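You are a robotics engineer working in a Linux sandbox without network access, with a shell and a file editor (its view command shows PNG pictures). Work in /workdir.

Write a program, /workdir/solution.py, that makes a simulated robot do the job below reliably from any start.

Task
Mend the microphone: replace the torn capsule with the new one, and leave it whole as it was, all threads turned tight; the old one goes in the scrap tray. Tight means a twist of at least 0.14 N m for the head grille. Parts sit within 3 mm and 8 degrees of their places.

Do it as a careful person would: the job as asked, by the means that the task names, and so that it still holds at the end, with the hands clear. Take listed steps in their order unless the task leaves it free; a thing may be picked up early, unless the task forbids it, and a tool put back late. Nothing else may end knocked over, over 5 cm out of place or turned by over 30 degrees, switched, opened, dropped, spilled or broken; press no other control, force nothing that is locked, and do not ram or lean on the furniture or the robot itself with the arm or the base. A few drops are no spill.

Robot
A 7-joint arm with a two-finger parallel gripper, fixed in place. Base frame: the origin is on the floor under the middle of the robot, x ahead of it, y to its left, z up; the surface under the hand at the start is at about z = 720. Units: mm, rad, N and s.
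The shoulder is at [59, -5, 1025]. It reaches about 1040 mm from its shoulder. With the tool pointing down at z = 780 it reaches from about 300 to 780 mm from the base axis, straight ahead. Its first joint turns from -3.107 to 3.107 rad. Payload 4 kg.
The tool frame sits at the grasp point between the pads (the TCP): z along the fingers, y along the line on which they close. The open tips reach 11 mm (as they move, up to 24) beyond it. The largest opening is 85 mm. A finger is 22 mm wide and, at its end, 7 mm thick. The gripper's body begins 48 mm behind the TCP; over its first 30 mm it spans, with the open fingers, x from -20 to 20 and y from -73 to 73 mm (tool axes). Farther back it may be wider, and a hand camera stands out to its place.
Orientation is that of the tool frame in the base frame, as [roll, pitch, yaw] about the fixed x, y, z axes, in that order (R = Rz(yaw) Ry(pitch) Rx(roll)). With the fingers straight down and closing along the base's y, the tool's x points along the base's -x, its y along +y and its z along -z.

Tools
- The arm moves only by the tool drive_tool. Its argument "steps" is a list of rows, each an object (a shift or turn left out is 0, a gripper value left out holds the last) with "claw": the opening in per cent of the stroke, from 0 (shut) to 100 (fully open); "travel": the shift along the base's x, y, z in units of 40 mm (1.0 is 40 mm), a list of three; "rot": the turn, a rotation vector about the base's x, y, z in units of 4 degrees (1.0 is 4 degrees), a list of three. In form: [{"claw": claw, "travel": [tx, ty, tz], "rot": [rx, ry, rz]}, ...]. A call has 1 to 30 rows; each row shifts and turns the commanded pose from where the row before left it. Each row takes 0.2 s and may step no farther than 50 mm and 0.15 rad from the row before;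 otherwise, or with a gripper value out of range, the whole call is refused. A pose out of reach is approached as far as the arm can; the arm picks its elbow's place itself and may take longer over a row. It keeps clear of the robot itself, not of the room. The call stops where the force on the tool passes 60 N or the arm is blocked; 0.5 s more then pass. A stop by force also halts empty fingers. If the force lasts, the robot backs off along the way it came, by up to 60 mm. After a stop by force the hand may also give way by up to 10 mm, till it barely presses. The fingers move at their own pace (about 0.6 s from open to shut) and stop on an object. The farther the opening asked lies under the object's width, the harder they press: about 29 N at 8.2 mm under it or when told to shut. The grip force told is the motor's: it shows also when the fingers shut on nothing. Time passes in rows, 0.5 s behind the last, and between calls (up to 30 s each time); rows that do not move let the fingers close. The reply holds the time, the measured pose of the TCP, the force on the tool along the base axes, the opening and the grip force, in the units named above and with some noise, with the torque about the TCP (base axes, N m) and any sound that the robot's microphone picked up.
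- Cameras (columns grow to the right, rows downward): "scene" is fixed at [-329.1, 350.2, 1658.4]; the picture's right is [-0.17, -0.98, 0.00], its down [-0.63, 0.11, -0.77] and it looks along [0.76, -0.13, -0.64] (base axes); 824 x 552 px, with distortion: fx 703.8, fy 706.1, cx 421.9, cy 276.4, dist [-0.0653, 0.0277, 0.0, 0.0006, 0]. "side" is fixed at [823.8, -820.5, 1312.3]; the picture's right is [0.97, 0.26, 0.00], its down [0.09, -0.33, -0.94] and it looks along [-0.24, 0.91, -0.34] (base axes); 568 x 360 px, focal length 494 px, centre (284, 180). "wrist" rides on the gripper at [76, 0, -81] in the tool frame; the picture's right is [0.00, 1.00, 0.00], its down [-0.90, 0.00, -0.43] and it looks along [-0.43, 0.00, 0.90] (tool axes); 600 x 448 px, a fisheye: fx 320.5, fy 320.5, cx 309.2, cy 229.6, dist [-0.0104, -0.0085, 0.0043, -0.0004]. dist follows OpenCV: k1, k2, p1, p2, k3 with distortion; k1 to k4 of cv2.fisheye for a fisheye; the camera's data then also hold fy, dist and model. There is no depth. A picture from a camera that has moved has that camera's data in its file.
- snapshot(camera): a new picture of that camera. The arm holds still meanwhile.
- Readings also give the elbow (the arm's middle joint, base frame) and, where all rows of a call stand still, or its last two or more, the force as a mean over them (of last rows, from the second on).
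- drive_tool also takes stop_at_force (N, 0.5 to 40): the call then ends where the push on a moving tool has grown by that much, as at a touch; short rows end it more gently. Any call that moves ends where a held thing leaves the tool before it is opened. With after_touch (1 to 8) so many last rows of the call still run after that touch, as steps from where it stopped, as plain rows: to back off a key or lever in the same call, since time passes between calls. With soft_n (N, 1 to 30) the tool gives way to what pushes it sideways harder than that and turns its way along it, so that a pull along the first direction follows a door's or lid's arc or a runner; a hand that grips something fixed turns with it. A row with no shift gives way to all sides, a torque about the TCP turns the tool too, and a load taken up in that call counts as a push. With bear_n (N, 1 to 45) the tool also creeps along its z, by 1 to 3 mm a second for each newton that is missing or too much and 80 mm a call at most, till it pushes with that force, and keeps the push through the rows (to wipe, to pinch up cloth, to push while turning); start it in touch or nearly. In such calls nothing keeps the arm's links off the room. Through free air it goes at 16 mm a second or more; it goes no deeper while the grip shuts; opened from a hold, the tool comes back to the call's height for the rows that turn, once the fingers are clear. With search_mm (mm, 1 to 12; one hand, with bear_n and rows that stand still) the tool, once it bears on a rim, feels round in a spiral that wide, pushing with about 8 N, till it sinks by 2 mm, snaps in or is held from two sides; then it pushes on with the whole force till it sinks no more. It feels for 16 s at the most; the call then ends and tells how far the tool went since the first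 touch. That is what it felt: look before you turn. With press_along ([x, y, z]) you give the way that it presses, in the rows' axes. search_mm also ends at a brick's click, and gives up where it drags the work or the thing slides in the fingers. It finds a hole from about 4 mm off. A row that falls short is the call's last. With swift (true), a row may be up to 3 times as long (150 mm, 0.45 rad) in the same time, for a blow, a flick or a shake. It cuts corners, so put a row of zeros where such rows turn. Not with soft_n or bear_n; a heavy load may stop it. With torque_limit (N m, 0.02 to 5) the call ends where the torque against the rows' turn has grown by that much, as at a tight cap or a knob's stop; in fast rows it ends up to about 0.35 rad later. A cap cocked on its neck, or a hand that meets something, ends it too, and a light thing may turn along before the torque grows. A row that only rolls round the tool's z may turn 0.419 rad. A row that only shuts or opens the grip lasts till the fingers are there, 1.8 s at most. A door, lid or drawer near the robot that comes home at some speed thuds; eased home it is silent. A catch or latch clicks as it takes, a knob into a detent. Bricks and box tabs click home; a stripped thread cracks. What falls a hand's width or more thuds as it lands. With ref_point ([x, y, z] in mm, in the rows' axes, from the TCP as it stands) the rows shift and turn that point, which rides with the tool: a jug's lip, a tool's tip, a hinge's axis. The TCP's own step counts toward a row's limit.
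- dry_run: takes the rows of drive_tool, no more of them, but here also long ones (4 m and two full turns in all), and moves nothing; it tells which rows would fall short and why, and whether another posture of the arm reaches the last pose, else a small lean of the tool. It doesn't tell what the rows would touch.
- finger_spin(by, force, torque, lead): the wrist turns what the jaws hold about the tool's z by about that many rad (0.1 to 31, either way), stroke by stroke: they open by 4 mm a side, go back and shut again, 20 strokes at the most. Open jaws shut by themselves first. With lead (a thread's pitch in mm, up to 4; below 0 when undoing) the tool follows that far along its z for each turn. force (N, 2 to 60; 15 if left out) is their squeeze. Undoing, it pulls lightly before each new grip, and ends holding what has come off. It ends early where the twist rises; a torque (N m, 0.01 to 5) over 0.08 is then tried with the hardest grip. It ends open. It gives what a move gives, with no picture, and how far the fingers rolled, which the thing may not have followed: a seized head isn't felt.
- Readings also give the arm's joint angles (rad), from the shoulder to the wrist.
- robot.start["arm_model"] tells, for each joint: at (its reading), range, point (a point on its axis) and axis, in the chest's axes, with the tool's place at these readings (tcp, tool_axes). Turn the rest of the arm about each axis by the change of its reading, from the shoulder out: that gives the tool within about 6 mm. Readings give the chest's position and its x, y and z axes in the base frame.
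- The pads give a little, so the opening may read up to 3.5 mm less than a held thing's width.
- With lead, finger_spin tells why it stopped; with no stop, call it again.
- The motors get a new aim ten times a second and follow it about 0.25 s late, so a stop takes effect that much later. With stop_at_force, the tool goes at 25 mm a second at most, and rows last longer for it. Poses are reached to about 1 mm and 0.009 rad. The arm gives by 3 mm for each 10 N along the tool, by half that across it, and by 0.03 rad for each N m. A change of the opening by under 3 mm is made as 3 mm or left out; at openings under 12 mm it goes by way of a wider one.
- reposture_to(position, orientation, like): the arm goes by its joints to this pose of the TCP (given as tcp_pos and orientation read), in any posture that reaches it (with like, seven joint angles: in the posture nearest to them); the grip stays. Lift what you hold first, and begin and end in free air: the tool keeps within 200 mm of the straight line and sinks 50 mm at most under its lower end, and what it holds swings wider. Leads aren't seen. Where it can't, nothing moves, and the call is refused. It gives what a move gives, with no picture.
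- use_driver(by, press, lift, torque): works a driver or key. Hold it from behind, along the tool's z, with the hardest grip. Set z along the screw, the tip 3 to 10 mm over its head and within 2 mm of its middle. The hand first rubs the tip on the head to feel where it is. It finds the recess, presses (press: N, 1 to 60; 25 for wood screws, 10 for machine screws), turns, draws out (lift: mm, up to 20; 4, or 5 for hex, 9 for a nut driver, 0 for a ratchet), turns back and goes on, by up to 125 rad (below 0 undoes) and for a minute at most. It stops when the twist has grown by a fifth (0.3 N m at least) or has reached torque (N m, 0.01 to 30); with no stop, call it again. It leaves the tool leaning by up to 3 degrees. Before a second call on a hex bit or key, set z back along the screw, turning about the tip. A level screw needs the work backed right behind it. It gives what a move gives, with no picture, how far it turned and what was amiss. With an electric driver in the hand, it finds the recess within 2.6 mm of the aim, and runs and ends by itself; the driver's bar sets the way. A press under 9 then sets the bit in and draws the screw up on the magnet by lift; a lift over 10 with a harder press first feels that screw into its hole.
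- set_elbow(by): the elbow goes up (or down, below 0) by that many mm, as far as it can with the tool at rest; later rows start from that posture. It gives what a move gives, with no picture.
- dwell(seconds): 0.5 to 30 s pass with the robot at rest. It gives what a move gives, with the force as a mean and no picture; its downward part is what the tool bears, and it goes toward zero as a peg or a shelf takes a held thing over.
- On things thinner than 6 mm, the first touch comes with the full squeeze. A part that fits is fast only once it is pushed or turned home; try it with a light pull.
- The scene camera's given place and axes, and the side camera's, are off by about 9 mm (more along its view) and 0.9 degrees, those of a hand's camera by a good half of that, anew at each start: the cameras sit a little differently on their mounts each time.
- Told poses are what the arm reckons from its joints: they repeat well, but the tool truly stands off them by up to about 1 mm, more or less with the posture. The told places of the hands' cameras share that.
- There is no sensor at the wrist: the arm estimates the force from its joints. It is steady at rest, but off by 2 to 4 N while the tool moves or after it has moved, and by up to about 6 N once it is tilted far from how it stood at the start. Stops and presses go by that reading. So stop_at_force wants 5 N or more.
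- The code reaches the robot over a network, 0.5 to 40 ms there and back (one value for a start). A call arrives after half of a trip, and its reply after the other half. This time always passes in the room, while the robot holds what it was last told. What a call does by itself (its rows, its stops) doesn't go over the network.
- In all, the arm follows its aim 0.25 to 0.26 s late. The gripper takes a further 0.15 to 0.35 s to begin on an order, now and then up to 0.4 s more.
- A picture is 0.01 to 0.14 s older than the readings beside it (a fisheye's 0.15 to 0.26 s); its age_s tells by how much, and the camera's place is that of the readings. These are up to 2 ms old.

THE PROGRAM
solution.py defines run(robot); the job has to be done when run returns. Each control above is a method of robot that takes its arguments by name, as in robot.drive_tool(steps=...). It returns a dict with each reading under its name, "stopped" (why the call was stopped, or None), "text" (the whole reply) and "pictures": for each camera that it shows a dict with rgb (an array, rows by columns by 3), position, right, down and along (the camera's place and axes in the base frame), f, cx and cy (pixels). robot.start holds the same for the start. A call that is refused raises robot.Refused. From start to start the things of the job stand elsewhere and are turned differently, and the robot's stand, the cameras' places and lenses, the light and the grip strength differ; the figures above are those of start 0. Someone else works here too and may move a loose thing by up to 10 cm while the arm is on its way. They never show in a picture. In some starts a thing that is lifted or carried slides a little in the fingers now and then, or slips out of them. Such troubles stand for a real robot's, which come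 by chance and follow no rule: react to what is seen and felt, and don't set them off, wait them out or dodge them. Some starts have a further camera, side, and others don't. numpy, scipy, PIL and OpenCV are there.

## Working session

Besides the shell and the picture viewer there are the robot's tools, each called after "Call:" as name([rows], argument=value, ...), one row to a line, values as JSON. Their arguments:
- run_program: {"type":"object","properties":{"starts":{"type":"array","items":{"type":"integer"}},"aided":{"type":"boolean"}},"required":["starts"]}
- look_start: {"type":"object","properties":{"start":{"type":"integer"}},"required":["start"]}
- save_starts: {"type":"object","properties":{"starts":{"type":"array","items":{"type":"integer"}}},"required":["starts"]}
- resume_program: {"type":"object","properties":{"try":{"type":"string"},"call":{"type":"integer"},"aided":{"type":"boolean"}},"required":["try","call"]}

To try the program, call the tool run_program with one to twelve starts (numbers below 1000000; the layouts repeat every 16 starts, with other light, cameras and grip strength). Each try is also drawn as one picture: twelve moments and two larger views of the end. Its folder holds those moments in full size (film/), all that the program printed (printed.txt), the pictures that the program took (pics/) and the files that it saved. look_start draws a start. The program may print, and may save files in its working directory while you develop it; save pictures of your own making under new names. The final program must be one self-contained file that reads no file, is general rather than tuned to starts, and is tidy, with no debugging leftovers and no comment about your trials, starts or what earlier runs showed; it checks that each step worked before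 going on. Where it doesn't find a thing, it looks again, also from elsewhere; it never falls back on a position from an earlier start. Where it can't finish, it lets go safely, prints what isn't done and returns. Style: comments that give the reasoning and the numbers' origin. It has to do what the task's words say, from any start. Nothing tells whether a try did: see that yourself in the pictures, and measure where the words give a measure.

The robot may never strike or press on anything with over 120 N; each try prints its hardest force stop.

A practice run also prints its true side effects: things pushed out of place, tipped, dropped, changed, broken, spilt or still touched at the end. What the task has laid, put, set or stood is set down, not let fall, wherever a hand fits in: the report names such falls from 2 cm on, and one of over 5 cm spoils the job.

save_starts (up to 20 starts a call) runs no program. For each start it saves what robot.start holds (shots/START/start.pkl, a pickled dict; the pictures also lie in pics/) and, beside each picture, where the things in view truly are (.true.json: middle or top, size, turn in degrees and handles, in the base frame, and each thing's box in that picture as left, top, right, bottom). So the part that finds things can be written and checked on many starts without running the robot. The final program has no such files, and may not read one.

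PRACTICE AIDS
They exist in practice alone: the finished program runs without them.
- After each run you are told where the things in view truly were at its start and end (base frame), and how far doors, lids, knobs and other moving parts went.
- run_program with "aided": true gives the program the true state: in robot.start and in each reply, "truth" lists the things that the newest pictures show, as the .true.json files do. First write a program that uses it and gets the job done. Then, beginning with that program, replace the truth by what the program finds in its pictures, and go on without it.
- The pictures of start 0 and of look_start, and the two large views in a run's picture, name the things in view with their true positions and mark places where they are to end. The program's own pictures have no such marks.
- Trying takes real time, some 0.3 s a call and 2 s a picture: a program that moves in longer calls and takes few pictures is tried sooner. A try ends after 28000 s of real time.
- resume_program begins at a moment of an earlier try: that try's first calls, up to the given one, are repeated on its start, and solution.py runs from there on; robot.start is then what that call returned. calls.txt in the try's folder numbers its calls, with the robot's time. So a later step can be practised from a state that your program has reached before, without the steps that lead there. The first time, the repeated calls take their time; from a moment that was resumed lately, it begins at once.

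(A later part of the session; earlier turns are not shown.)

```bash
cd /workdir/dev/c; ls; cat build.sh; cat p1_vision.py
```

```text
build.sh
debug.py
off.py
p1_vision.py
p2_arm.py
p3_job.py
probe.py
probe2.py
rep.py
w1.py
w10.py
w2.py
w3.py
w4.py
w5.py
w6.py
w7.py
w8.py
w9.py
#!/bin/bash
cd /workdir/dev/c
cat p1_vision.py p2_arm.py p3_job.py "$@" > /workdir/solution.py && python -m py_compile /workdir/solution.py && wc -l /workdir/solution.py
"""Mend the microphone: swap its torn capsule for the new one and close the head again.

The order follows the leaflet: grille off, pop screen off, torn capsule into the tray, new
capsule in, pop screen on, grille on and tight.

Everything stands on a blue board, so things are measured by fitting their known outlines to
their silhouettes against the blue. The same fit on the board's own edge tells how the hand
camera really sits on its mount. Heights are felt. Units: mm, rad, N.
"""
from dataclasses import dataclass, replace

import cv2
import numpy as np
from scipy.optimize import least_squares
from scipy.spatial.transform import Rotation

UP = np.array([0., 0., 1.])


class Stuck(Exception):
    """A step has failed and there is nothing more to try."""


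class Slipped(Exception):
    """The part is no longer between the fingers."""


class BadHold(Exception):
    """The part is still held, but can't be put in its place like that."""


# ---------------------------------------------------------------- geometry

def wrap(angle, period=2 * np.pi):
    return (angle + period / 2) % period - period / 2


def rot(vector):
    return Rotation.from_rotvec(vector).as_matrix()


def at(xy, z):
    return np.array([xy[0], xy[1], z], float)


def apart(a, b):
    """Level distance between two places."""
    return np.hypot(a[0] - b[0], a[1] - b[1])


def bearing(start, end):
    return np.arctan2(end[1] - start[1], end[0] - start[0])


def pose(p=(0, 0, 0), R=np.eye(3)):
    T = np.eye(4)
    T[:3, :3], T[:3, 3] = R, p
    return T


def standing(place, z):
    """Pose of an upright thing with its foot at height z; place is (x, y, yaw)."""
    return pose(at(place, z), rot(UP * place[2]))


def apply(T, points):
    return points @ T[:3, :3].T + T[:3, 3]


def cylinder(radius, low, high):
    angles = np.arange(48) * np.pi / 24
    return np.array([[radius * np.cos(a), radius * np.sin(a), z] for a in angles for z in (low, high)])


def box(length, width, low, high):
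    return np.array([[x * length / 2, y * width / 2, z] for x in (-1, 1) for y in (-1, 1) for z in (low, high)])


# ---------------------------------------------------------------- the things of the job

@dataclass(frozen=True, eq=False)
class Shape:
    """Convex solids, each given by its corners, about the middle of the thing's foot."""
    solids: list
    round: bool = False
    seen: tuple = (-1, 999)     # only the outline between these heights is used
    edge: str = 'on blue'       # or 'blue' (blue inside) or 'light' (lighter inside)
    blur: float = 0.            # mm by which its edge may seem off, where that is more than a pixel

    @property
    def height(self):
        return max(solid[:, 2].max() for solid in self.solids)

    @property
    def radius(self):
        return max(np.hypot(solid[:, 0], solid[:, 1]).max() for solid in self.solids)


@dataclass(frozen=True, eq=False)
class Part:
    """Something that the hand carries. seat, rim and over are heights in the base frame."""
    name: str
    shape: Shape
    width: float    # between the pads
    squeeze: float  # opening asked for to hold it
    grip: float     # height of the TCP over the part's foot
    top: float      # its top when it is home in the microphone
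    seat: float     # its foot when it lies loose in its place
    rim: float      # its foot when it has missed and stands on what surrounds its place
    over: float     # the top of what it passes over on the way there

    @property
    def slide(self):
        """How far it can slide down the pads and still hang between their tips."""
        return TIPS + (self.shape.height if self.shape.round else DISC_Z) - self.grip


# Sizes are those of the things as measured in pictures and by touch.
TIPS = 24.              # how far the shut fingertips reach beyond the TCP
BOARD_Z = 732.          # a 12 mm board on the table at 720
SOCKET_Z = 858.6
BLOCK_SEAT_Z = 738.     # foot of the new capsule in the slot of its block
TRAY_FLOOR_Z = 736.
THREAD_PITCH = 1.5
THREAD_LENGTH = 6 * np.pi   # three turns from loose to tight

BLUE_FIELD = (509.5, 309.5)     # the board inside its wooden edging
BOARD = Shape([box(*BLUE_FIELD, 0, 0)], edge='blue')
BASE = Shape([cylinder(69.8, 0, 11)], round=True)
SOCKET = Shape([box(26, 16, 0, 0)], edge='light')
BLOCK = Shape([box(60.4, 39.8, 0, 14.8)])
TRAY = Shape([np.vstack([box(101.5, 101.5, 0, 0)] + [cylinder(10.5, 21, 21) + corner for corner in box(90, 90, 0, 0)])])

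# A capsule is a disc on edge, on a saddle, on a tab that goes into a 13 x 6 slot.
DISC_Z = 30.
CAPSULE = Shape([cylinder(15.8, -5.1, 5.1)[:, [0, 2, 1]] + UP * DISC_Z, box(17.8, 10.2, 8, 18), box(11.8, 4, 0, 8)])

# The edges of the two round parts are rounded off, so their outlines begin above the foot.
# The grille narrows a little from its collar up, and its bright wires mirror the blue.
MESH = Shape([np.vstack([cylinder(27.5, 1.6, 1.6), cylinder(27, 71.5, 71.5)])], round=True, blur=1.2)
FOAM = Shape([cylinder(21, 1, 51)], round=True)

# 9 mm under the width gives the full squeeze; the light pop screen gets about half of that.
# Capsules are held by the rim, so that nothing touches the diaphragm.
GRILLE = Part('head grille', MESH, 54, 45, 50, 911, 842.8, 849.5, 903)
SCREEN = Part('pop screen', FOAM, 42, 38, 36, 903, 851.3, 854.5, 896)
TORN = Part('torn capsule', CAPSULE, 32, 22, 36, 896, 850.5, 858, SOCKET_Z)
NEW = Part('new capsule', CAPSULE, 32, 22, 36, 896, 852, 858, SOCKET_Z)


# ---------------------------------------------------------------- seeing

class View:
    """One picture: where points fall in it, and how blue and how dark it is there."""

    BOARD_RATIO = 1.56      # blue over red of the board, relative to that of a grey thing

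    def __init__(self, picture, mount=np.eye(4)):
        self.lens = picture
        axes = np.c_[picture['right'], picture['down'], picture['along']]
        self.told = np.linalg.inv(pose(picture['position'], axes))
        self.camera = mount @ self.told
        self.rgb = cv2.GaussianBlur(picture['rgb'].astype(np.float32), (0, 0), 0.7)
        r, g, b = cv2.split(self.rgb)
        # The board is the only large cyan thing, and serves as the reference for the colour cast.
        cyan = (g > 1.03 * r) & (b > 1.03 * g) & (b > 60)
        shown = cyan.sum() > 2000
        grey = np.median(b[cyan] / r[cyan].clip(1)) / self.BOARD_RATIO if shown else 0.88
        excess = b - grey * r
        self.cyan = cyan.astype(np.float32)
        # Linear in the colours, so that an edge is found at its middle; about 1 on the board.
        self.blue = excess / (np.median(excess[cyan]) if shown else 45.)
        # Independent of brightness, so that shadows on the board still count as board.
        self.board = (excess / (b + 6) > 0.6 * (1 - 1 / self.BOARD_RATIO)).astype(np.float32)
        self.dark = 1 - (r + g + b) / 450

    def project(self, points):
        """Pixels of points given in the camera's frame."""
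        lens = self.lens
        k = lens.get('dist', np.zeros(5))
        aside = np.hypot(points[..., 0], points[..., 1]) + 1e-9
        angle = np.arctan2(aside, points[..., 2])
        # Angles are capped just outside the picture, before the polynomials fold back.
        if lens.get('model') == 'fisheye':
            t = np.minimum(angle, 1.5)
            out = t * (1 + k[0] * t**2 + k[1] * t**4 + k[2] * t**6 + k[3] * t**8)
        else:
            t = np.tan(np.minimum(angle, 0.8))
            out = t * (1 + k[0] * t**2 + k[1] * t**4)
        focal = [lens['f'], lens.get('fy', lens['f'])]
        return points[..., :2] * (out / aside)[..., None] * focal + [lens['cx'], lens['cy']]

    @staticmethod
    def sample(image, pixels):
        pixels = pixels.astype(np.float32)
        return cv2.remap(image, pixels[..., 0], pixels[..., 1], cv2.INTER_LINEAR, borderValue=np.nan)

    def under(self, image, points):
        """The image's values at a grid of points in the base frame; 0 outside the picture."""
        return np.nan_to_num(self.sample(image, self.project(apply(self.camera, points))))


def outline(view, T, shape):
    """Points of the shape's silhouette, 3 px apart, with their pixels and outward normals.

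    T takes the shape's frame to the camera's.
    """
    eye = np.linalg.inv(T)[:3, 3]

    def flat(points):
        return ((points - eye)[:, :2] / np.maximum(eye[2] - points[:, 2:], 1.)).astype(np.float32)

    hulls = [solid[cv2.convexHull(flat(solid), returnPoints=False)[:, 0]] for solid in shape.solids]
    points, tangents = [], []
    for hull in hulls:
        loop = np.vstack([hull, hull[:1]])
        sides = np.linalg.norm(np.diff(view.project(apply(T, loop)), axis=0), axis=1) + 1e-6
        way = np.r_[0, np.cumsum(sides)]
        marks = np.arange(1.5, way[-1], 3.)
        i = np.searchsorted(way, marks) - 1
        along = loop[i + 1] - loop[i]
        found = loop[i] + along * ((marks - way[i]) / sides[i])[:, None]
        keep = (shape.seen[0] < found[:, 2]) & (found[:, 2] < shape.seen[1])
        for other in hulls:
            if other is not hull:
                corners = flat(other)
                edges, rays = np.roll(corners, -1, 0) - corners, flat(found)[:, None] - corners
                keep &= (edges[:, 0] * rays[..., 1] < edges[:, 1] * rays[..., 0]).any(1)
        points.append(found[keep])
        tangents.append(along[keep] / np.linalg.norm(along[keep], axis=1, keepdims=True))
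    points, tangents = np.vstack(points), np.vstack(tangents)
    pixels = view.project(apply(T, points))
    step = view.project(apply(T, points + 0.1 * tangents)) - pixels
    return points, pixels, np.c_[-step[:, 1], step[:, 0]] / (np.linalg.norm(step, axis=1, keepdims=True) + 1e-9)


def nearest_edges(view, shape, pixels, normals, reach):
    """The picture's edge points within reach (px) of the outline's, and which were found."""
    across = np.arange(-reach - 3, reach + 3.1, 0.5)
    normals = -normals if shape.edge == 'blue' else normals
    lines = pixels[:, None] + normals[:, None] * across[:, None]
    tone = view.sample(view.dark if shape.edge == 'light' else view.blue, lines)
    rise = np.nan_to_num(tone[:, 8:-4] - tone[:, 4:-8])     # over 2 px
    across = across[6:-6]
    peak = np.zeros(rise.shape, bool)
    peak[:, 1:-1] = (rise[:, 1:-1] >= rise[:, :-2]) & (rise[:, 1:-1] > rise[:, 2:])
    if shape.edge != 'light':
        peak &= view.sample(view.board, lines)[:, 12:] > 0.5    # board 3 px beyond the edge
    # Among strong edges the nearest wins; a parabola gives its place between the samples.
    score = peak * np.minimum(rise, 0.5) * (1 - 0.6 * (across / reach)**2)
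    row, i = np.arange(len(pixels)), score.argmax(1).clip(1, len(across) - 2)
    bend = np.minimum(rise[row, i - 1] - 2 * rise[row, i] + rise[row, i + 1], -1e-6)
    offset = across[i] + 0.25 * (rise[row, i - 1] - rise[row, i + 1]) / bend
    return pixels + normals * offset[:, None], score[row, i] > 0.08


def fit(shape, model, guess, spread, reaches=(12, 6, 3, 2.5)):
    """Adjust the numbers in guess till the shape's outline lies on the pictures' edges.

    model(numbers) lists (view, pose of the shape in that camera); spread says how far each
    number may be off. Returns the numbers and the share of the outline that is within 1 px.
    """
    guess, spread = np.array(guess, float), np.array(spread, float)
    change = np.zeros(len(guess))

    def misses(change):
        return np.concatenate([((view.project(apply(T, points)) - edges) * normals).sum(1)
                               for (view, T), (points, edges, normals) in zip(model(guess + change * spread), pairs)])

    def cost(change):
        # The logarithm keeps edges that belong to other things from pulling the fit away.
        miss = misses(change) * 5 / reach
        return np.r_[0.5 * np.sign(miss) * np.sqrt(np.log1p(miss**2)), change]

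    for reach in reaches:
        pairs, total = [], 0
        for view, T in model(guess + change * spread):
            points, pixels, normals = outline(view, T, shape)
            if not len(points):
                return guess, 0.
            edges, found = nearest_edges(view, shape, pixels, normals, reach)
            pairs.append((points[found], edges[found], normals[found]))
            total += len(points)
        change = least_squares(cost, change, max_nfev=12).x
    tolerance = max(1., shape.blur * view.lens['f'] / np.linalg.norm(T[:3, 3]))
    return guess + change * spread, (np.abs(misses(change)) < tolerance).sum() / total


def fit_standing(shape, views, guess, z=BOARD_Z, spread=10., reaches=(12, 6, 3, 2.5)):
    """Place (x, y, yaw) of an upright thing near the guess, and how well it is seen."""
    def model(place):
        return [(view, view.camera @ standing(place, z)) for view in views]
    return fit(shape, model, guess, [spread, spread, 1e-6 if shape.round else 0.15], reaches)


def fit_turned(shape, views, xy, z):
    """As fit_standing, for a thing whose middle is known but not its yaw."""
    fits = [fit_standing(shape, views, at(xy, yaw), z, 0.3, (4, 2.5)) for yaw in np.arange(0, np.pi, np.pi / 12)]
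    return fit_standing(shape, views, max(fits, key=lambda result: result[1])[0], z, 1., (3, 2.5))


def grid(length, width, cell):
    """Points of a level rectangle about the origin, indexed [x, y]."""
    x, y = np.mgrid[-length / 2:length / 2 + 0.1:cell, -width / 2:width / 2 + 0.1:cell]
    return np.dstack([x, y, 0 * x])


def blue_patch(views):
    """Place (x, y, yaw) and size of the largest cyan patch at the board's height, or None."""
    points = grid(1200, 2000, 5) + [600, 0, BOARD_Z]    # all that the arm can reach
    mask = np.any([view.under(view.cyan, points) > 0.5 for view in views], axis=0).astype(np.uint8)
    count, labels, stats, _ = cv2.connectedComponentsWithStats(cv2.morphologyEx(mask, cv2.MORPH_OPEN, np.ones((5, 5))))
    areas = stats[1:, cv2.CC_STAT_AREA] * 5**2
    if count < 2 or areas.max() < 0.15 * np.prod(BLUE_FIELD):
        return None
    middle, (a, b), angle = cv2.minAreaRect(points[labels == 1 + areas.argmax()][:, :2].astype(np.float32))
    return at(middle, np.radians(angle if a > b else angle + 90)), np.array([max(a, b), min(a, b)])


def footprints(shape, views, board):
    """The likeliest places (x, y, yaw) of an upright thing anywhere on the board, best first.

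    A spot is taken if no view shows blue through it, neither at the board nor at the thing's
    height. The thing is where taken spots fill its footprint and free ones surround it.
    """
    cell = 2.
    points = apply(standing(board, BOARD_Z), grid(*np.add(BLUE_FIELD, 60), cell))
    free = np.any([view.under(view.board, points + UP * z) > 0.5 for view in views for z in (0, shape.height)], axis=0)
    size = 2 * cell * np.ceil((shape.radius + 10) / cell)
    hull = cv2.convexHull(np.vstack(shape.solids)[:, :2].astype(np.float32))[:, 0]
    sides = np.roll(hull, -1, 0) - hull
    normals = np.c_[sides[:, 1], -sides[:, 0]] / np.linalg.norm(sides, axis=1, keepdims=True)
    yaws = [0.] if shape.round else np.arange(0, np.pi, np.pi / 18)
    scores = []
    for yaw in yaws:
        local = (grid(size, size, cell) @ rot(UP * yaw))[..., :2]
        outside = (local @ normals.T - (hull * normals).sum(1)).max(2)
        inner, rim = outside < -2, (2 < outside) & (outside < 9)    # 2 mm allow for blur
        scores.append(cv2.filter2D((~free).astype(np.float32), -1, inner / inner.sum() - rim / rim.sum()))
    scores, places = np.array(scores), []
    for _ in range(3):
        k, i, j = np.unravel_index(scores.argmax(), scores.shape)
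        places.append(at(points[i, j], board[2] + yaws[k]))
        scores[:, apart(points.T, points[i, j]).T < shape.radius] = -1
    return places


def fit_held(view, tool, hold, part):
    """Pose of a held part in the tool's frame, by its lower end against the blue, and how well it is seen.

    It was last at hold, and may have slid since. A capsule, held by the rim of its disc, may
    also have rolled and tipped about the disc's middle.
    """
    shape = part.shape
    lower_end = replace(shape, seen=(-1, 2 if shape.round else 24))
    turn, rolls = (1e-6, [0]) if shape.round else (0.1, [0, -0.18, 0.18])

    def slid(numbers):
        return pose(numbers[:3]) @ hold @ pose(UP * DISC_Z, rot(at(numbers[3:], 0))) @ pose(-UP * DISC_Z)

    def fitted(guess, along):
        return fit(lower_end, lambda numbers: [(view, view.camera @ tool @ slid(numbers))], guess, [3, 1.5, along, turn, turn])

    fits = [fitted([0, 0, z, 0, roll], 6) for z in np.arange(0, part.slide, 7) for roll in rolls]
    numbers, seen = max(fits, key=lambda result: result[1])
    # A shorter slide than this is within the picture's doubt; the grip or the last touch knows better.
    if numbers[2] < (1 if shape.round else 2.5):
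        numbers, seen = fitted(numbers * [1, 1, 0, 1, 1], 1e-6)
    return slid(numbers), seen


def in_tray(view, tray):
    """Area, in mm2, of what stands out from the tray's smoothly shaded floor."""
    floor = view.under(view.rgb, apply(standing(tray, TRAY_FLOOR_Z + 6), grid(90, 90, 1)))
    return (np.linalg.norm(floor - cv2.medianBlur(floor.astype(np.uint8), 61), axis=2) > 0.2 * np.linalg.norm(floor, axis=2)).sum()
```

```bash
cd /workdir/dev/c; cat p2_arm.py
```

```text
# ---------------------------------------------------------------- moving

SHOULDER = np.array([60., 0., 1025.])
WRIST_BACK = 310.       # from the TCP to the wrist, after the arm's model
WRIST_REACH = 722.      # upper arm and forearm add up to 735; the elbow stays a little bent
CRUISE = 1010.          # TCP height at which the grille clears the pop screen even if it hangs from the tips


def azimuth(p):
    return bearing(SHOULDER, p)


def down(heading, lean=(0, 0, 0)):
    """Fingers down, the camera's side toward heading, then tipped by the rotation vector lean."""
    return rot(lean) @ rot(UP * heading) @ np.diag([1., -1., -1.])


def heading_and_lean(R):
    axis = np.cross(-UP, R[:, 2])
    lean = axis / (np.linalg.norm(axis) + 1e-12) * np.arctan2(np.linalg.norm(axis), -R[2, 2])
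    x = rot(-lean) @ R[:, 0]
    return np.arctan2(x[1], x[0]), lean


def within_reach(p, R, axis=None):
    """R, leaned outward just enough for the wrist to reach; about the given axis if there is one."""
    outward = np.array([np.sin(azimuth(p)), -np.cos(azimuth(p)), 0.])
    axis = outward if axis is None else axis * np.sign(axis @ outward)
    for angle in np.arange(0, 0.7, 0.01):
        leaned = rot(axis * angle) @ R
        if np.linalg.norm(p - WRIST_BACK * leaned[:, 2] - SHOULDER) <= WRIST_REACH:
            return leaned
    raise Stuck('the place is out of reach')


class Arm:
    """Moves in terms of poses, and watches over what the fingers hold."""

    def __init__(self, robot):
        self.robot = robot
        self.empty_gap = None   # while a part is held: the opening that means it is gone
        self.take_reading(robot.start)
        self.aim_here()

    def take_reading(self, reading):
        self.p = np.array(reading['tcp_pos'], float)
        self.R = Rotation.from_euler('xyz', reading['orientation']).as_matrix()
        self.gap = reading['finger_gap']

    def aim_here(self):
        """Rows are steps from the commanded pose; take that to be where the tool is now."""
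        self.aim_p, self.aim_R = self.p, self.R

    @property
    def tool(self):
        return pose(self.p, self.R)

    @property
    def heading(self):
        return heading_and_lean(self.R)[0]

    def drive(self, rows, **options):
        """Run the rows; False if they were stopped."""
        reading = self.robot.drive_tool(steps=rows, **options)
        self.take_reading(reading)
        if reading['stopped']:
            self.aim_here()
        if self.empty_gap is not None and self.gap < self.empty_gap:
            self.empty_gap = None
            raise Slipped
        return not reading['stopped']

    def try_move(self, p, R=None, step=30., turn=0.145, **options):
        """Go straight to a pose in rows of step mm and turn rad; False if stopped on the way.

        Faster turns than that would make the arm swing its elbow down.
        """
        p0, (h0, lean0) = self.aim_p, heading_and_lean(self.aim_R)
        h1, lean1 = heading_and_lean(self.aim_R if R is None else R)
        # The last joint's angle is heading less azimuth: never turn through its end stop.
        h0, h1 = azimuth(p0) + wrap(h0 - azimuth(p0)), azimuth(p) + wrap(h1 - azimuth(p))
        count = max(1, np.linalg.norm(p - p0) / step, np.hypot(h1 - h0, np.linalg.norm(lean1 - lean0)) / turn)
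        shares = np.r_[np.linspace(0, 1, int(np.ceil(count)) + 1), 1, 1]    # two rows to settle
        way = [(p0 + (p - p0) * t, down(h0 + (h1 - h0) * t, lean0 + (lean1 - lean0) * t)) for t in shares]
        rows = [dict(travel=((b[0] - a[0]) / 40).tolist(),
                     rot=(Rotation.from_matrix(b[1] @ a[1].T).as_rotvec(degrees=True) / 4).tolist())
                for a, b in zip(way, way[1:])]
        for first in range(0, len(rows), 30):
            self.aim_p, self.aim_R = way[min(first + 30, len(rows))]
            if not self.drive(rows[first:first + 30], **options):
                return False
        return True

    def move(self, p, R=None, **options):
        if not self.try_move(p, R, **options):
            raise Stuck('the hand met something on its way')

    def rise(self, z, step=30.):
        p = at(self.aim_p, max(z, self.aim_p[2]))
        self.move(p, within_reach(p, self.aim_R), step=step)

    def trim(self, tolerance=0.4):
        """Poses are reached to about 1 mm; drive out what is left."""
        p, R = self.aim_p, self.aim_R
        for _ in range(4):
            miss, turn = self.p - p, Rotation.from_matrix(self.R @ R.T).magnitude()
            if np.hypot(*miss[:2]) < tolerance and abs(miss[2]) < 1.2 and turn < 0.01:
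                break
            self.aim_here()
            self.move(p, R)

    def sink(self, z):
        """Go down to z, ready to stop at anything in the way; False if there was something."""
        return self.try_move(at(self.aim_p, z), step=5, stop_at_force=9)

    def touch(self, z):
        """Go down till something is touched, at about z; the last stretch at 10 mm a second."""
        return not (self.sink(min(z + 8, self.aim_p[2]))
                    and self.try_move(at(self.aim_p, z - 10), step=2, stop_at_force=7))

    def press(self, force):
        """Bear down for 4 s on what is touched, and come free of it again."""
        self.drive([{}] * 20, bear_n=force)
        # The arm gives, so the commanded pose has sunk up to 25 mm under the tool.
        self.move(self.aim_p + UP * 45, step=6)
        self.aim_here()

    def travel(self, p, R):
        """Go to a pose over the board, by way of the cruising height unless it is next door."""
        R = within_reach(p, R)
        turn = Rotation.from_matrix(R @ self.aim_R.T).magnitude()
        if apart(p, self.aim_p) > 15 or turn > 0.3:
            self.rise(CRUISE)
            above = at(p, max(p[2], CRUISE))
            self.move(above, within_reach(above, R))
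        self.move(p, R, step=15)

    def repost(self, p, heading):
        """Go to a pose with the elbow up and the forearm untwisted."""
        like = [azimuth(p), 0.6, 0., 1.3, 0., 1.3, wrap(heading - azimuth(p))]
        angles = Rotation.from_matrix(within_reach(p, down(heading))).as_euler('xyz')
        reading = self.robot.reposture_to(position=p.tolist(), orientation=angles.tolist(), like=[float(q) for q in like])
        self.take_reading(reading)
        self.aim_here()

    def jaws(self, opening):
        self.empty_gap = None
        self.drive([dict(claw=min(opening / 0.85, 100.))] * 4)

    def grasp(self, part):
        """Shut on the part, and make sure that it is the part that stopped the fingers."""
        self.jaws(part.squeeze)
        if abs(self.gap - part.width) > 2.5:
            raise Slipped
        self.empty_gap = part.squeeze + 1.5
```

```bash
cd /workdir/dev/c; cat p3_job.py; cat debug.py
```

```text
# ---------------------------------------------------------------- the job

WELL_SEEN = 0.45    # share of an outline that is found where the thing is; elsewhere it stays under 0.35
TWIST = 2.          # a stroke runs from -2 to 2 rad of the last joint
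TRIES = 5
OVER_HEAD = 955.    # TCP height at which the shut fingertips stand 20 mm over the grille

# The hand from above, as circles: x and y in the tool's frame, radius, height over the TCP.
HAND = [(0, 40, 16, -20), (0, -40, 16, -20), (0, 52, 24, 15), (0, -52, 24, 15), (0, 0, 50, 60), (76, 0, 40, 50)]

# Where to aim, in mm along and across the hand's heading, when a part does not go in at once.
SEARCH = [(0, 0), (0, 0), (0.9, 0), (-0.9, 0), (0, 0.7), (0, -0.7), (1.8, 0), (-1.8, 0)]


def beside(xy, heading, along, across=0.):
    return np.array(xy[:2]) + rot(UP * heading)[:2, :2] @ [along, across]


class Job:
    def __init__(self, robot):
        self.robot, self.arm = robot, Arm(robot)
        self.mount = np.eye(4)  # correction of the hand camera's told pose
        self.place = {}         # shape -> (x, y, yaw) of what stands on the board
        self.spot = {}          # part -> where it was parked
        self.top = {}           # part -> TCP height when the fingertips felt it home in the microphone
        self.undone = 0.        # how far the grille has been turned back
        self.socket_yaw = 0.
        self.hold = None        # pose of the held part in the tool's frame
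        self.held = None

    # ------------------------------------------------------------ finding things

    def look(self):
        return View(self.robot.snapshot(camera='wrist')['pictures']['wrist'], self.mount)

    def look_round(self, xy):
        """Four pictures from high above a place; the fingers hide something else in each."""
        twists = np.linspace(TWIST, -TWIST, 4) * np.sign(wrap(self.arm.heading - azimuth(self.arm.p)))
        views = []
        for twist in twists:
            self.arm.travel(at(xy, CRUISE), down(azimuth(xy) + twist))
            views.append(self.look())
        return views

    def board_in_sight(self):
        """Rough place of the board, from the first pictures or else from looking about."""
        patch = blue_patch([View(picture) for picture in self.robot.start['pictures'].values()])
        for direction in (0, 0.7, -0.7, 1.3, -1.3):
            if patch is not None:
                break
            self.arm.repost(at(beside(SHOULDER, direction, 480), 1120), direction + np.pi / 2)
            scene = View(self.robot.snapshot(camera='scene')['pictures']['scene'])
            patch = blue_patch([self.look(), scene])
        if patch is None:
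            raise Stuck('the blue board is not to be seen')
        return patch[0]

    def survey(self):
        """Measure the board and with it the camera's mount, then find what stands on the board."""
        def model(numbers):
            shifted = pose(numbers[:3], rot(numbers[3:6]))
            return [(view, shifted @ view.told @ standing(numbers[6:], BOARD_Z)) for view in views]

        board = self.board_in_sight()
        self.arm.repost(at(beside(board, azimuth(board), -60), 1060), azimuth(board) + TWIST)
        for _ in range(3):
            views = self.look_round(board)
            board = (blue_patch(views) or [board])[0]
            # The mount is told to be off by about 5 mm and half a degree.
            numbers, seen = fit(BOARD, model, np.r_[np.zeros(6), board],
                                [5, 5, 5, 0.01, 0.01, 0.01, 10, 10, 0.03], (20, 12, 6, 3, 2.5))
            if seen > WELL_SEEN:
                break
        else:
            raise Stuck('the edge of the board is not to be seen')
        self.mount, self.board = pose(numbers[:3], rot(numbers[3:6])), numbers[6:]
        for view in views:
            view.camera = self.mount @ view.told
        for shape, name in (BASE, 'microphone'), (TRAY, 'scrap tray'), (BLOCK, 'block with the new capsule'):
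            if not (self.spot_in(shape, views) or self.search(shape)):
                raise Stuck(f'the {name} is not to be seen')

    def spot_in(self, shape, views):
        """Find a thing anywhere on the board in these pictures, and note its place."""
        fits = [fit_standing(shape, views, guess) for guess in footprints(shape, views, self.board)]
        place, seen = max(fits, key=lambda result: result[1])
        if seen > WELL_SEEN:
            self.place[shape] = place
        return seen > WELL_SEEN

    def search(self, shape):
        """Look for a thing from above its last place, the board's middle and either end."""
        stands = [self.place[shape]] if shape in self.place else []
        stands += [beside(self.board, self.board[2], along) for along in (0, 130, -130)]
        for xy in stands:
            views = self.look_round(xy)
            if self.spot_in(shape, views) or any(self.spot_in(shape, [view]) for view in views):
                return True
        return False

    def hover(self, shape, z, heading, aside=(0, 0)):
        """Stand over a thing, and follow it till a picture from there shows it in its place.

        Someone may move it while the arm is on its way. heading() may depend on its place.
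        """
        for _ in range(TRIES):
            expected = self.place[shape]
            self.arm.travel(at(beside(expected, heading(), *aside), z), down(heading()))
            view = self.look()
            place, seen = fit_standing(shape, [view], expected)
            if seen > WELL_SEEN:
                self.place[shape] = place
                if apart(place, expected) < 8:
                    return view
            elif not self.search(shape):
                break
        raise Stuck('a thing is no longer to be seen on the board')

    def find_socket(self, view):
        """Note how the socket is turned; returns its place, or None if it isn't seen well."""
        place, seen = fit_turned(SOCKET, [view], self.place[BASE], SOCKET_Z)
        if seen < 0.35 or apart(place, self.place[BASE]) > 2.5:     # a capsule in it hides nearly half
            return None
        self.socket_yaw = place[2]
        return place

    # ------------------------------------------------------------ room for the hand

    def obstacles(self, besides=None):
        """What stands on the board, as (place, radius, top); the block counts with its capsule."""
        things = [(place, shape.radius, BOARD_Z + (52 if shape is BLOCK else shape.height))
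                  for shape, place in self.place.items() if shape is not besides]
        return things + [(self.place[BASE], GRILLE.shape.radius, GRILLE.seat + GRILLE.shape.height)]

    def clear_heading(self, xy, z, besides):
        """The heading with 25 mm of room round the hand, or the most there is, and the least twist."""
        def worth(heading):
            room = [apart(beside(xy, heading, x, y), place) - r - radius
                    for x, y, r, above in HAND for place, radius, top in self.obstacles(besides) if z + above < top]
            return min(room + [25]) - abs(heading - azimuth(xy))
        return max(azimuth(xy) + np.linspace(-TWIST, TWIST, 17), key=worth)

    def free_spot(self, part):
        """A place near the microphone with room for the hand, on the robot's side of the board."""
        def worth(xy):
            room = [apart(xy, place) - radius - (115 if top > 900 else 85) for place, radius, top in self.obstacles(part.shape)]
            return min(room + [0]) - 0.05 * apart(xy, self.place[BASE]) - 0.02 * apart(xy, SHOULDER)
        spots = apply(standing(self.board, 0), grid(*np.subtract(BLUE_FIELD, 120), 10))
        return max(spots.reshape(-1, 3)[:, :2], key=worth)

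    def head_heading(self, part):
        """How the hand stands over the microphone with this part.

        For a capsule the fingers close along the socket. With a round part the camera, which
        looks back under the hand, is to have the vacant parking place behind the part's foot.
        """
        middle = self.place[BASE]
        if not part.shape.round:
            return azimuth(middle) + wrap(self.socket_yaw + np.pi / 2 - azimuth(middle), np.pi)
        if part not in self.spot:
            self.spot[part] = self.free_spot(part)
        return azimuth(middle) + np.clip(wrap(bearing(self.spot[part], middle) - azimuth(middle)), -TWIST, TWIST)

    # ------------------------------------------------------------ picking up and putting down

    def grip(self, part, xy, foot, heading):
        """From just above, take the part that stands at xy with its foot at that height."""
        arm, p = self.arm, at(xy, foot + part.grip)
        arm.jaws(part.width + 20)
        # Leaning about the closing line leaves the pads square to the part.
        R = within_reach(p + UP * 25, down(heading), down(heading)[:, 1])
        arm.move(at(p, arm.aim_p[2]), within_reach(at(p, arm.aim_p[2]), R))
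        if not arm.try_move(p + UP * 25, R, step=5, stop_at_force=9):
            raise Slipped
        arm.trim()
        if not arm.sink(p[2]):
            raise Slipped
        arm.grasp(part)
        self.note_hold(part, xy, foot)

    def note_hold(self, part, xy, foot):
        """The pads turn a part square to themselves, so its own x is the closing line."""
        self.held = part
        self.hold = np.linalg.inv(self.arm.tool) @ standing(at(xy, self.arm.heading - np.pi / 2), foot)

    def holding_at(self, xy, foot, heading):
        """Position and orientation of the tool that stand the held part upright there."""
        T = standing(at(xy, heading - np.pi / 2), foot) @ np.linalg.inv(self.hold)
        return T[:3, 3], T[:3, :3]

    @property
    def foot(self):
        return (self.arm.tool @ self.hold)[2, 3]

    def measure_hold(self, view):
        """See how the part has slid in the fingers; False if this picture doesn't show it well."""
        hold, seen = fit_held(view, self.arm.tool, self.hold, self.held)
        if seen > 0.75:     # a good fit has 0.9 and more; one with the wrong roll stays under 0.7
            self.hold = hold
        return seen > 0.75

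    def lift(self, clear):
        """Draw the held part straight up, slowly until its foot is clear of the given height."""
        arm = self.arm
        arm.move(arm.aim_p + UP * (clear + 6 - self.foot), step=4)
        arm.rise(CRUISE, step=20)

    def release(self):
        self.arm.jaws(self.held.width + 20)
        self.held = None

    def set_down(self, xy, floor, heading):
        """Stand the held part on a surface; False if it met something higher and is still held."""
        arm = self.arm
        arm.travel(*self.holding_at(xy, floor + 90, heading))   # no thing but the microphone is that high
        if not arm.touch(arm.p[2] + floor - self.foot) or not -6 < self.foot - floor < self.held.slide:
            return False
        self.release()
        return True

    def park(self, part):
        """Stand a round part on the board, and see that it stays standing."""
        for _ in range(3):
            spot = self.spot[part] = self.free_spot(part)
            heading = self.clear_heading(spot, BOARD_Z + part.grip, part.shape)
            if self.set_down(spot, BOARD_Z, heading):
                self.place[part.shape] = at(spot, 0)
                self.hover_parked(part)
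                return
            views = self.look_round(self.board)
            for shape in list(self.place):
                self.spot_in(shape, views)
        raise Stuck(f'there is no room for the {part.name}')

    def hover_parked(self, part):
        def heading():
            return self.clear_heading(self.place[part.shape], BOARD_Z + part.grip, part.shape)
        self.hover(part.shape, BOARD_Z + part.shape.height + 50, heading)
        return heading()

    def pick_parked(self, part):
        heading = self.hover_parked(part)
        self.grip(part, self.place[part.shape], BOARD_Z, heading)
        del self.place[part.shape]
        self.lift(BOARD_Z)

    def pick_from_head(self, part):
        self.hover(BASE, OVER_HEAD, lambda: self.head_heading(part))
        self.grip(part, self.place[BASE], part.seat, self.head_heading(part))
        self.lift(part.over)

    def carry(self, part, pick, put):
        """Pick a part up and put it somewhere; if it slips, find it and start over."""
        for _ in range(TRIES):
            try:
                if part.shape in self.place:
                    self.pick_parked(part)
                else:
                    pick(part)
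                return put(part)
            except BadHold:
                if not part.shape.round:
                    raise Stuck(f'the {part.name} does not go in')
                self.park(part)
            except Slipped:
                self.held = None
                self.arm.jaws(85)
                self.arm.rise(CRUISE)
                # If it isn't on the board, it has dropped back to where it was lifted from.
                if part.shape.round:
                    self.spot_in(part.shape, self.look_round(self.board))
        raise Stuck(f'the {part.name} does not stay in the fingers')

    # ------------------------------------------------------------ work on the microphone

    def feel_top(self, part):
        """Rest the shut fingertips on top of the part in the microphone; returns the TCP's height."""
        arm = self.arm
        arm.rise(OVER_HEAD)
        arm.jaws(85)
        self.hover(BASE, OVER_HEAD, lambda: self.head_heading(part))
        arm.jaws(0)
        arm.move(at(self.place[BASE], part.top + TIPS + 20), down(self.head_heading(part)))
        arm.trim(0.7)
        if not arm.touch(part.top + TIPS + 2) or abs(arm.p[2] - TIPS - part.top) > 8:
            raise Stuck(f'the {part.name} is not on the microphone')
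        return arm.p[2]

    def note_top(self, part):
        """Remember how high a part sits, to tell later whether it is home again."""
        self.top[part] = self.feel_top(part)
        self.arm.rise(OVER_HEAD)
        self.arm.jaws(85)

    def press_home(self, part, force):
        """Push a fit home with the fingertips. It has 1.4 mm to go, so half of that tells."""
        for push in force, force + 6, None:
            home = self.feel_top(part) < self.top[part] + 0.7
            if home or push is None:
                break
            self.arm.press(push)
        self.arm.rise(OVER_HEAD)
        self.arm.jaws(85)
        if not home:
            raise Stuck(f'the {part.name} does not go home')

    def look_past(self, part):
        """One picture of both the held part and its place; returns that place.

        Errors of the camera's mount then cancel. The hand stands back, so that the camera is
        nearly over the microphone and the board lies behind the part's foot.
        """
        z, back = part.over + 6 + part.grip + part.slide, -60 if part.shape.round else -45
        for aside in (back, 0), (back, 30), (back, -30), (back - 25, 0):
            view = self.hover(BASE, z, lambda: self.head_heading(part), aside)
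            place = self.place[BASE] if part.shape.round else self.find_socket(view)
            if place is not None and self.measure_hold(view):
                if part.shape.round and self.hold[2, 3] > part.grip + 15:
                    break   # held so near its top, it would swing aside at a touch
                return place
        raise BadHold

    def lower_into(self, part, aside):
        """Lower the held part at its place, or a little beside it; returns the foot's height."""
        arm = self.arm
        place, heading = self.look_past(part), self.head_heading(part)
        xy = beside(place, heading, *aside)
        p, R = self.holding_at(xy, part.over + 12, heading)
        arm.move(p, within_reach(p, R), step=10)
        arm.trim(0.7)
        p, R = self.holding_at(xy, part.rim + 5, heading)
        if arm.try_move(p, R, step=5, stop_at_force=9):
            arm.trim()
            arm.touch(p[2] + part.seat - part.rim - 5)
        return self.foot

    def draw_back(self, part):
        """Lift the held part off its place again; False if it won't come, having snapped in."""
        return self.arm.try_move(self.arm.aim_p + UP * (part.over + 12 - self.foot), step=5, stop_at_force=10)

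    def fit_on(self, part):
        """Put the held part in its place on the microphone and let go."""
        for aside in SEARCH:
            if not part.shape.round:
                # A capsule let go on top of the socket would fall off. So it first touches the frame
                # beside the slot on purpose: then a drop into the slot can't be mistaken.
                short = part.rim - self.lower_into(part, (0, 9.5))
                if abs(short) < 5:
                    self.hold = self.hold @ pose(UP * short)
                self.draw_back(part)
            if self.lower_into(part, aside) < part.seat + 0.4 * (part.rim - part.seat) or not self.draw_back(part):
                return self.release()
        raise BadHold

    def stroke(self, z, sweep, **options):
        """Take the grille anew and turn it by sweep, following the thread; above 0 undoes it.

        Returns the angle turned, and whether the stroke ran to its end.
        """
        arm, xy = self.arm, self.place[BASE]
        arm.jaws(GRILLE.width + 14)
        arm.move(at(xy, z), down(azimuth(xy) - sweep / 2))
        arm.trim(0.5)
        arm.grasp(GRILLE)
        ran = arm.try_move(at(xy, z + sweep / (2 * np.pi) * THREAD_PITCH), down(azimuth(xy) + sweep / 2), **options)
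        return abs(sweep / 2 + wrap(arm.heading - azimuth(xy))), ran

    def unscrew(self, part):
        """Turn the grille back till a light pull lifts it, and lift it off."""
        arm = self.arm
        self.hover(BASE, OVER_HEAD, lambda: azimuth(self.place[BASE]) - TWIST)
        tight = part.seat - THREAD_PITCH * THREAD_LENGTH / (2 * np.pi)

        def foot():
            return min(tight + THREAD_PITCH * self.undone / (2 * np.pi), part.seat)

        self.grip(part, self.place[BASE], foot(), azimuth(self.place[BASE]) - TWIST)
        while self.undone < 3 * THREAD_LENGTH:
            self.undone += self.stroke(foot() + part.grip, 2 * TWIST)[0]
            if self.undone > THREAD_LENGTH + 1:     # the fingers roll a little in each stroke
                self.note_hold(part, self.place[BASE], part.seat)
                if arm.try_move(arm.aim_p + UP * 12, step=3, stop_at_force=7):
                    return self.lift(part.over)
        self.release()
        raise Stuck('the grille does not come off its thread')

    def screw_tight(self):
        """Turn the grille down to the end of its thread; True if it met the twist there.

        The job asks for 0.14 N m. The arm's estimate wanders by 0.15, so the turn ends at 0.5,
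        which is still half of what would turn the microphone on the board.
        """
        turned, stops = 0., 0
        while turned < 2 * THREAD_LENGTH and stops < 2:     # a second stop, on a fresh grip, confirms the first
            z = GRILLE.seat + GRILLE.grip - 1 - THREAD_PITCH * min(turned, THREAD_LENGTH) / (2 * np.pi)
            # Near the end a stroke is slow, and short enough for one call: the limit counts from a call's start.
            sweep, turn = (2 * TWIST, 0.145) if turned + 2 * TWIST < THREAD_LENGTH - 1 and not stops else (1.1, 0.04)
            angle, ran = self.stroke(z, -sweep, turn=turn, torque_limit=0.5)
            turned += angle
            stops = 0 if ran else stops + 1 if angle < 0.4 else 1
        self.arm.jaws(GRILLE.width + 20)
        return stops == 2

    # ------------------------------------------------------------ the steps

    def remove_grille(self):
        self.note_top(GRILLE)
        self.carry(GRILLE, self.unscrew, self.park)

    def remove_screen(self):
        self.note_top(SCREEN)
        self.carry(SCREEN, self.pick_from_head, self.park)

    def scrap_capsule(self):
        # The socket's near edge shows under the capsule from any side.
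        for twist in 0, 1, -1, 2:
            if self.find_socket(self.hover(BASE, OVER_HEAD - 20, lambda: azimuth(self.place[BASE]) + twist)) is not None:
                break
        else:
            raise Stuck('the socket is not to be seen')
        self.note_top(TORN)
        self.top[NEW] = self.top[TORN]
        self.carry(TORN, self.pick_from_head, self.put_in_tray)

    def put_in_tray(self, part):
        def heading():
            return self.clear_heading(self.place[TRAY], TRAY_FLOOR_Z + part.grip, TRAY)

        # From 60 mm back the camera is over the tray and sees all of it.
        self.hover(TRAY, 900, heading, (-60, 0))
        if not self.set_down(self.place[TRAY], TRAY_FLOOR_Z, heading()):
            raise Stuck('something is in the way in the tray')
        if in_tray(self.hover(TRAY, 900, heading, (-60, 0)), self.place[TRAY]) < 200:  # it covers 320 at least
            raise Stuck('the torn capsule is not to be seen in the tray')

    def pick_new(self, part):
        def heading():
            # Of the two ways round, the one that needs the smaller turn to the socket.
            over_socket = self.head_heading(part)
            return over_socket + wrap(self.place[BLOCK][2] + np.pi / 2 - over_socket, np.pi)

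        self.hover(BLOCK, BLOCK_SEAT_Z + part.grip + 55, heading)
        self.grip(part, self.place[BLOCK], BLOCK_SEAT_Z, heading())
        self.lift(BOARD_Z + BLOCK.height)

    def fit_capsule(self):
        self.carry(NEW, self.pick_new, self.fit_on)
        self.press_home(NEW, 28)    # it takes about 21 N

    def refit_screen(self):
        self.carry(SCREEN, self.pick_from_head, self.fit_on)
        self.press_home(SCREEN, 18)     # it takes about 11 N

    def refit_grille(self):
        for _ in range(3):
            self.carry(GRILLE, self.unscrew, self.fit_on)
            tight = self.screw_tight()
            if tight and self.feel_top(GRILLE) < self.top[GRILLE] + THREAD_PITCH / 2:
                return
            self.undone = 0.    # it has not run down its thread: off with it, and on again
            self.arm.rise(CRUISE)
        raise Stuck('the grille does not go down tight')

    def stand_clear(self):
        """Put down whatever is still held, and take the open hand up and away."""
        arm = self.arm
        if self.held is not None and arm.empty_gap is not None:
            spot = self.free_spot(self.held)
            self.set_down(spot, BOARD_Z, self.clear_heading(spot, BOARD_Z + self.held.grip, None))
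        if arm.gap > 5:
            arm.jaws(85)
        arm.rise(1020)
        arm.jaws(85)


def run(robot):
    job = Job(robot)
    steps = [('find the things on the board', job.survey),
             ('unscrew the head grille', job.remove_grille),
             ('take off the pop screen', job.remove_screen),
             ('put the torn capsule in the scrap tray', job.scrap_capsule),
             ('fit the new capsule', job.fit_capsule),
             ('put the pop screen back', job.refit_screen),
             ('screw the head grille on tight', job.refit_grille)]
    troubles = (Stuck, Slipped, robot.Refused)
    try:
        while steps:
            steps[0][1]()
            steps.pop(0)
        print('The microphone is mended.')
    except troubles as trouble:
        print(f'Stopped: {trouble}. Not done: ' + '; '.join(name for name, _ in steps) + '.')
    try:
        job.stand_clear()
    except troubles as trouble:
        print(f'The hand could not stand clear: {trouble}.')


# ======== practice-only logging
import json as _json, sys as _sys, traceback as _tb
_log = open('log.txt', 'w')
def _p(*a): print(*a, file=_log, flush=True)
np.set_printoptions(precision=2, suppress=True, linewidth=220)
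_SHORT = {'capsule': 'new', 'torn capsule': 'torn', 'pop screen': 'screen', 'head grille': 'grille', 'announcer microphone': 'mic', 'scrap tray': 'tray'}
def _where():
    f = _sys._getframe(2); names = []
    while f:
        if isinstance(f.f_locals.get('self'), (Job, Arm)) and f.f_code.co_name not in ('drive', 'try_move', 'move', 'w', 'look'): names.append(f.f_code.co_name)
        f = f.f_back
    return '<'.join(names[:3])
class _Proxy:
    def __init__(s, robot): s.r = robot; s.start = robot.start; s.Refused = robot.Refused; s.n = 0; s.views = []; s.last = robot.start
    def __getattr__(s, name):
        def call(**kw):
            w = _where(); r = getattr(s.r, name)(**kw); s.n += 1
            if name == 'snapshot':
                tr = [t for t in r.get('truth', []) if t['name'] in _SHORT and 'centre' in t]
                s.views.append(dict(tag=w, cam=kw['camera'], call=s.n, p=s.last['tcp_pos'], o=s.last['orientation'], gap=s.last['finger_gap'], truth=tr))
                _json.dump(s.views, open('views.json', 'w'))
                _p('%4d pic%d %s' % (s.n, len(s.views) - 1, w), *['%s%s/%d/%d' % (_SHORT[t['name']], [int(c) for c in t['centre']], t['yaw'], t['tilt']) for t in tr])
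            else:
                s.last = r; o = {k: v for k, v in kw.items() if k not in ('steps', 'position', 'orientation', 'like')}
                _p('%4d t%.0f %s' % (s.n, r['clock'], w), r['tcp_pos'], 'h%.2f' % r['orientation'][2], 'F', np.round(r.get('mean force', r['wrist_force']), 1), 'Mz', r['moment'][2], 'g', r['finger_gap'], 'q3 %.2f' % r['joint angles'][2], o or '', 'STOP ' + r['stopped'][8:60] if r['stopped'] else '', [l[:100] for l in r['text'].split('\n') if 'sound' in l or 'short' in l] or '')
            return r
        return call
def _trace(cls, name, show):
    f = getattr(cls, name) if cls else globals()[name]
    def w(*a, **k):
        try: r = f(*a, **k)
        except (Stuck, Slipped, BadHold) as e: _p('   !', name, repr(e)); raise
        _p('   >', name, show(a, r)); return r
    setattr(cls, name, w) if cls else globals().__setitem__(name, w)
_NAMES = {id(BOARD): 'board', id(BASE): 'base', id(TRAY): 'tray', id(BLOCK): 'block', id(SOCKET): 'socket', id(GRILLE.shape): 'grille', id(SCREEN.shape): 'screen'}
_fit = fit
def fit(shape, model, guess, spread, reaches=(12, 6, 3, 2.5)):
    r = _fit(shape, model, guess, spread, reaches)
    if reaches != (4, 2.5) and id(shape) in _NAMES: _p('   fit', _NAMES.get(id(shape), 'held'), r[0], '%.2f' % r[1])
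    return r
_trace(None, 'fit_held', lambda a, r: '%s %s %.2f' % ((r[0] - a[2])[:3, 3], Rotation.from_matrix(a[2][:3, :3].T @ r[0][:3, :3]).as_rotvec(degrees=True)[:2], r[1]))
_trace(None, 'in_tray', lambda a, r: r)
_trace(Job, 'lower_into', lambda a, r: '%s %s foot %.1f hold %s' % (a[1].name, a[2], r, a[0].hold[:3, 3]))
_trace(Job, 'feel_top', lambda a, r: '%s %.1f ref %s' % (a[1].name, r, a[0].top.get(a[1])))
_trace(Job, 'stroke', lambda a, r: '%.2f %s' % r)
_trace(Job, 'search', lambda a, r: r)
_trace(Job, 'lift', lambda a, r: '')
_trace(Job, 'grip', lambda a, r: '%s hold %s' % (a[1].name, a[0].hold[:3, 3]))
_trace(Job, 'free_spot', lambda a, r: (r - a[0].board[:2]) @ rot(UP * a[0].board[2])[:2, :2])
_drive = Arm.drive
def drive(self, rows, **o):
    try: return _drive(self, rows, **o)
    except Slipped:
        _p('   ! SLIP'); self.robot.snapshot(camera='wrist'); self.robot.snapshot(camera='scene'); raise
Arm.drive = drive
_run = run
def run(robot):
    try: _run(_Proxy(robot))
    except Exception: _p(_tb.format_exc()); raise
```

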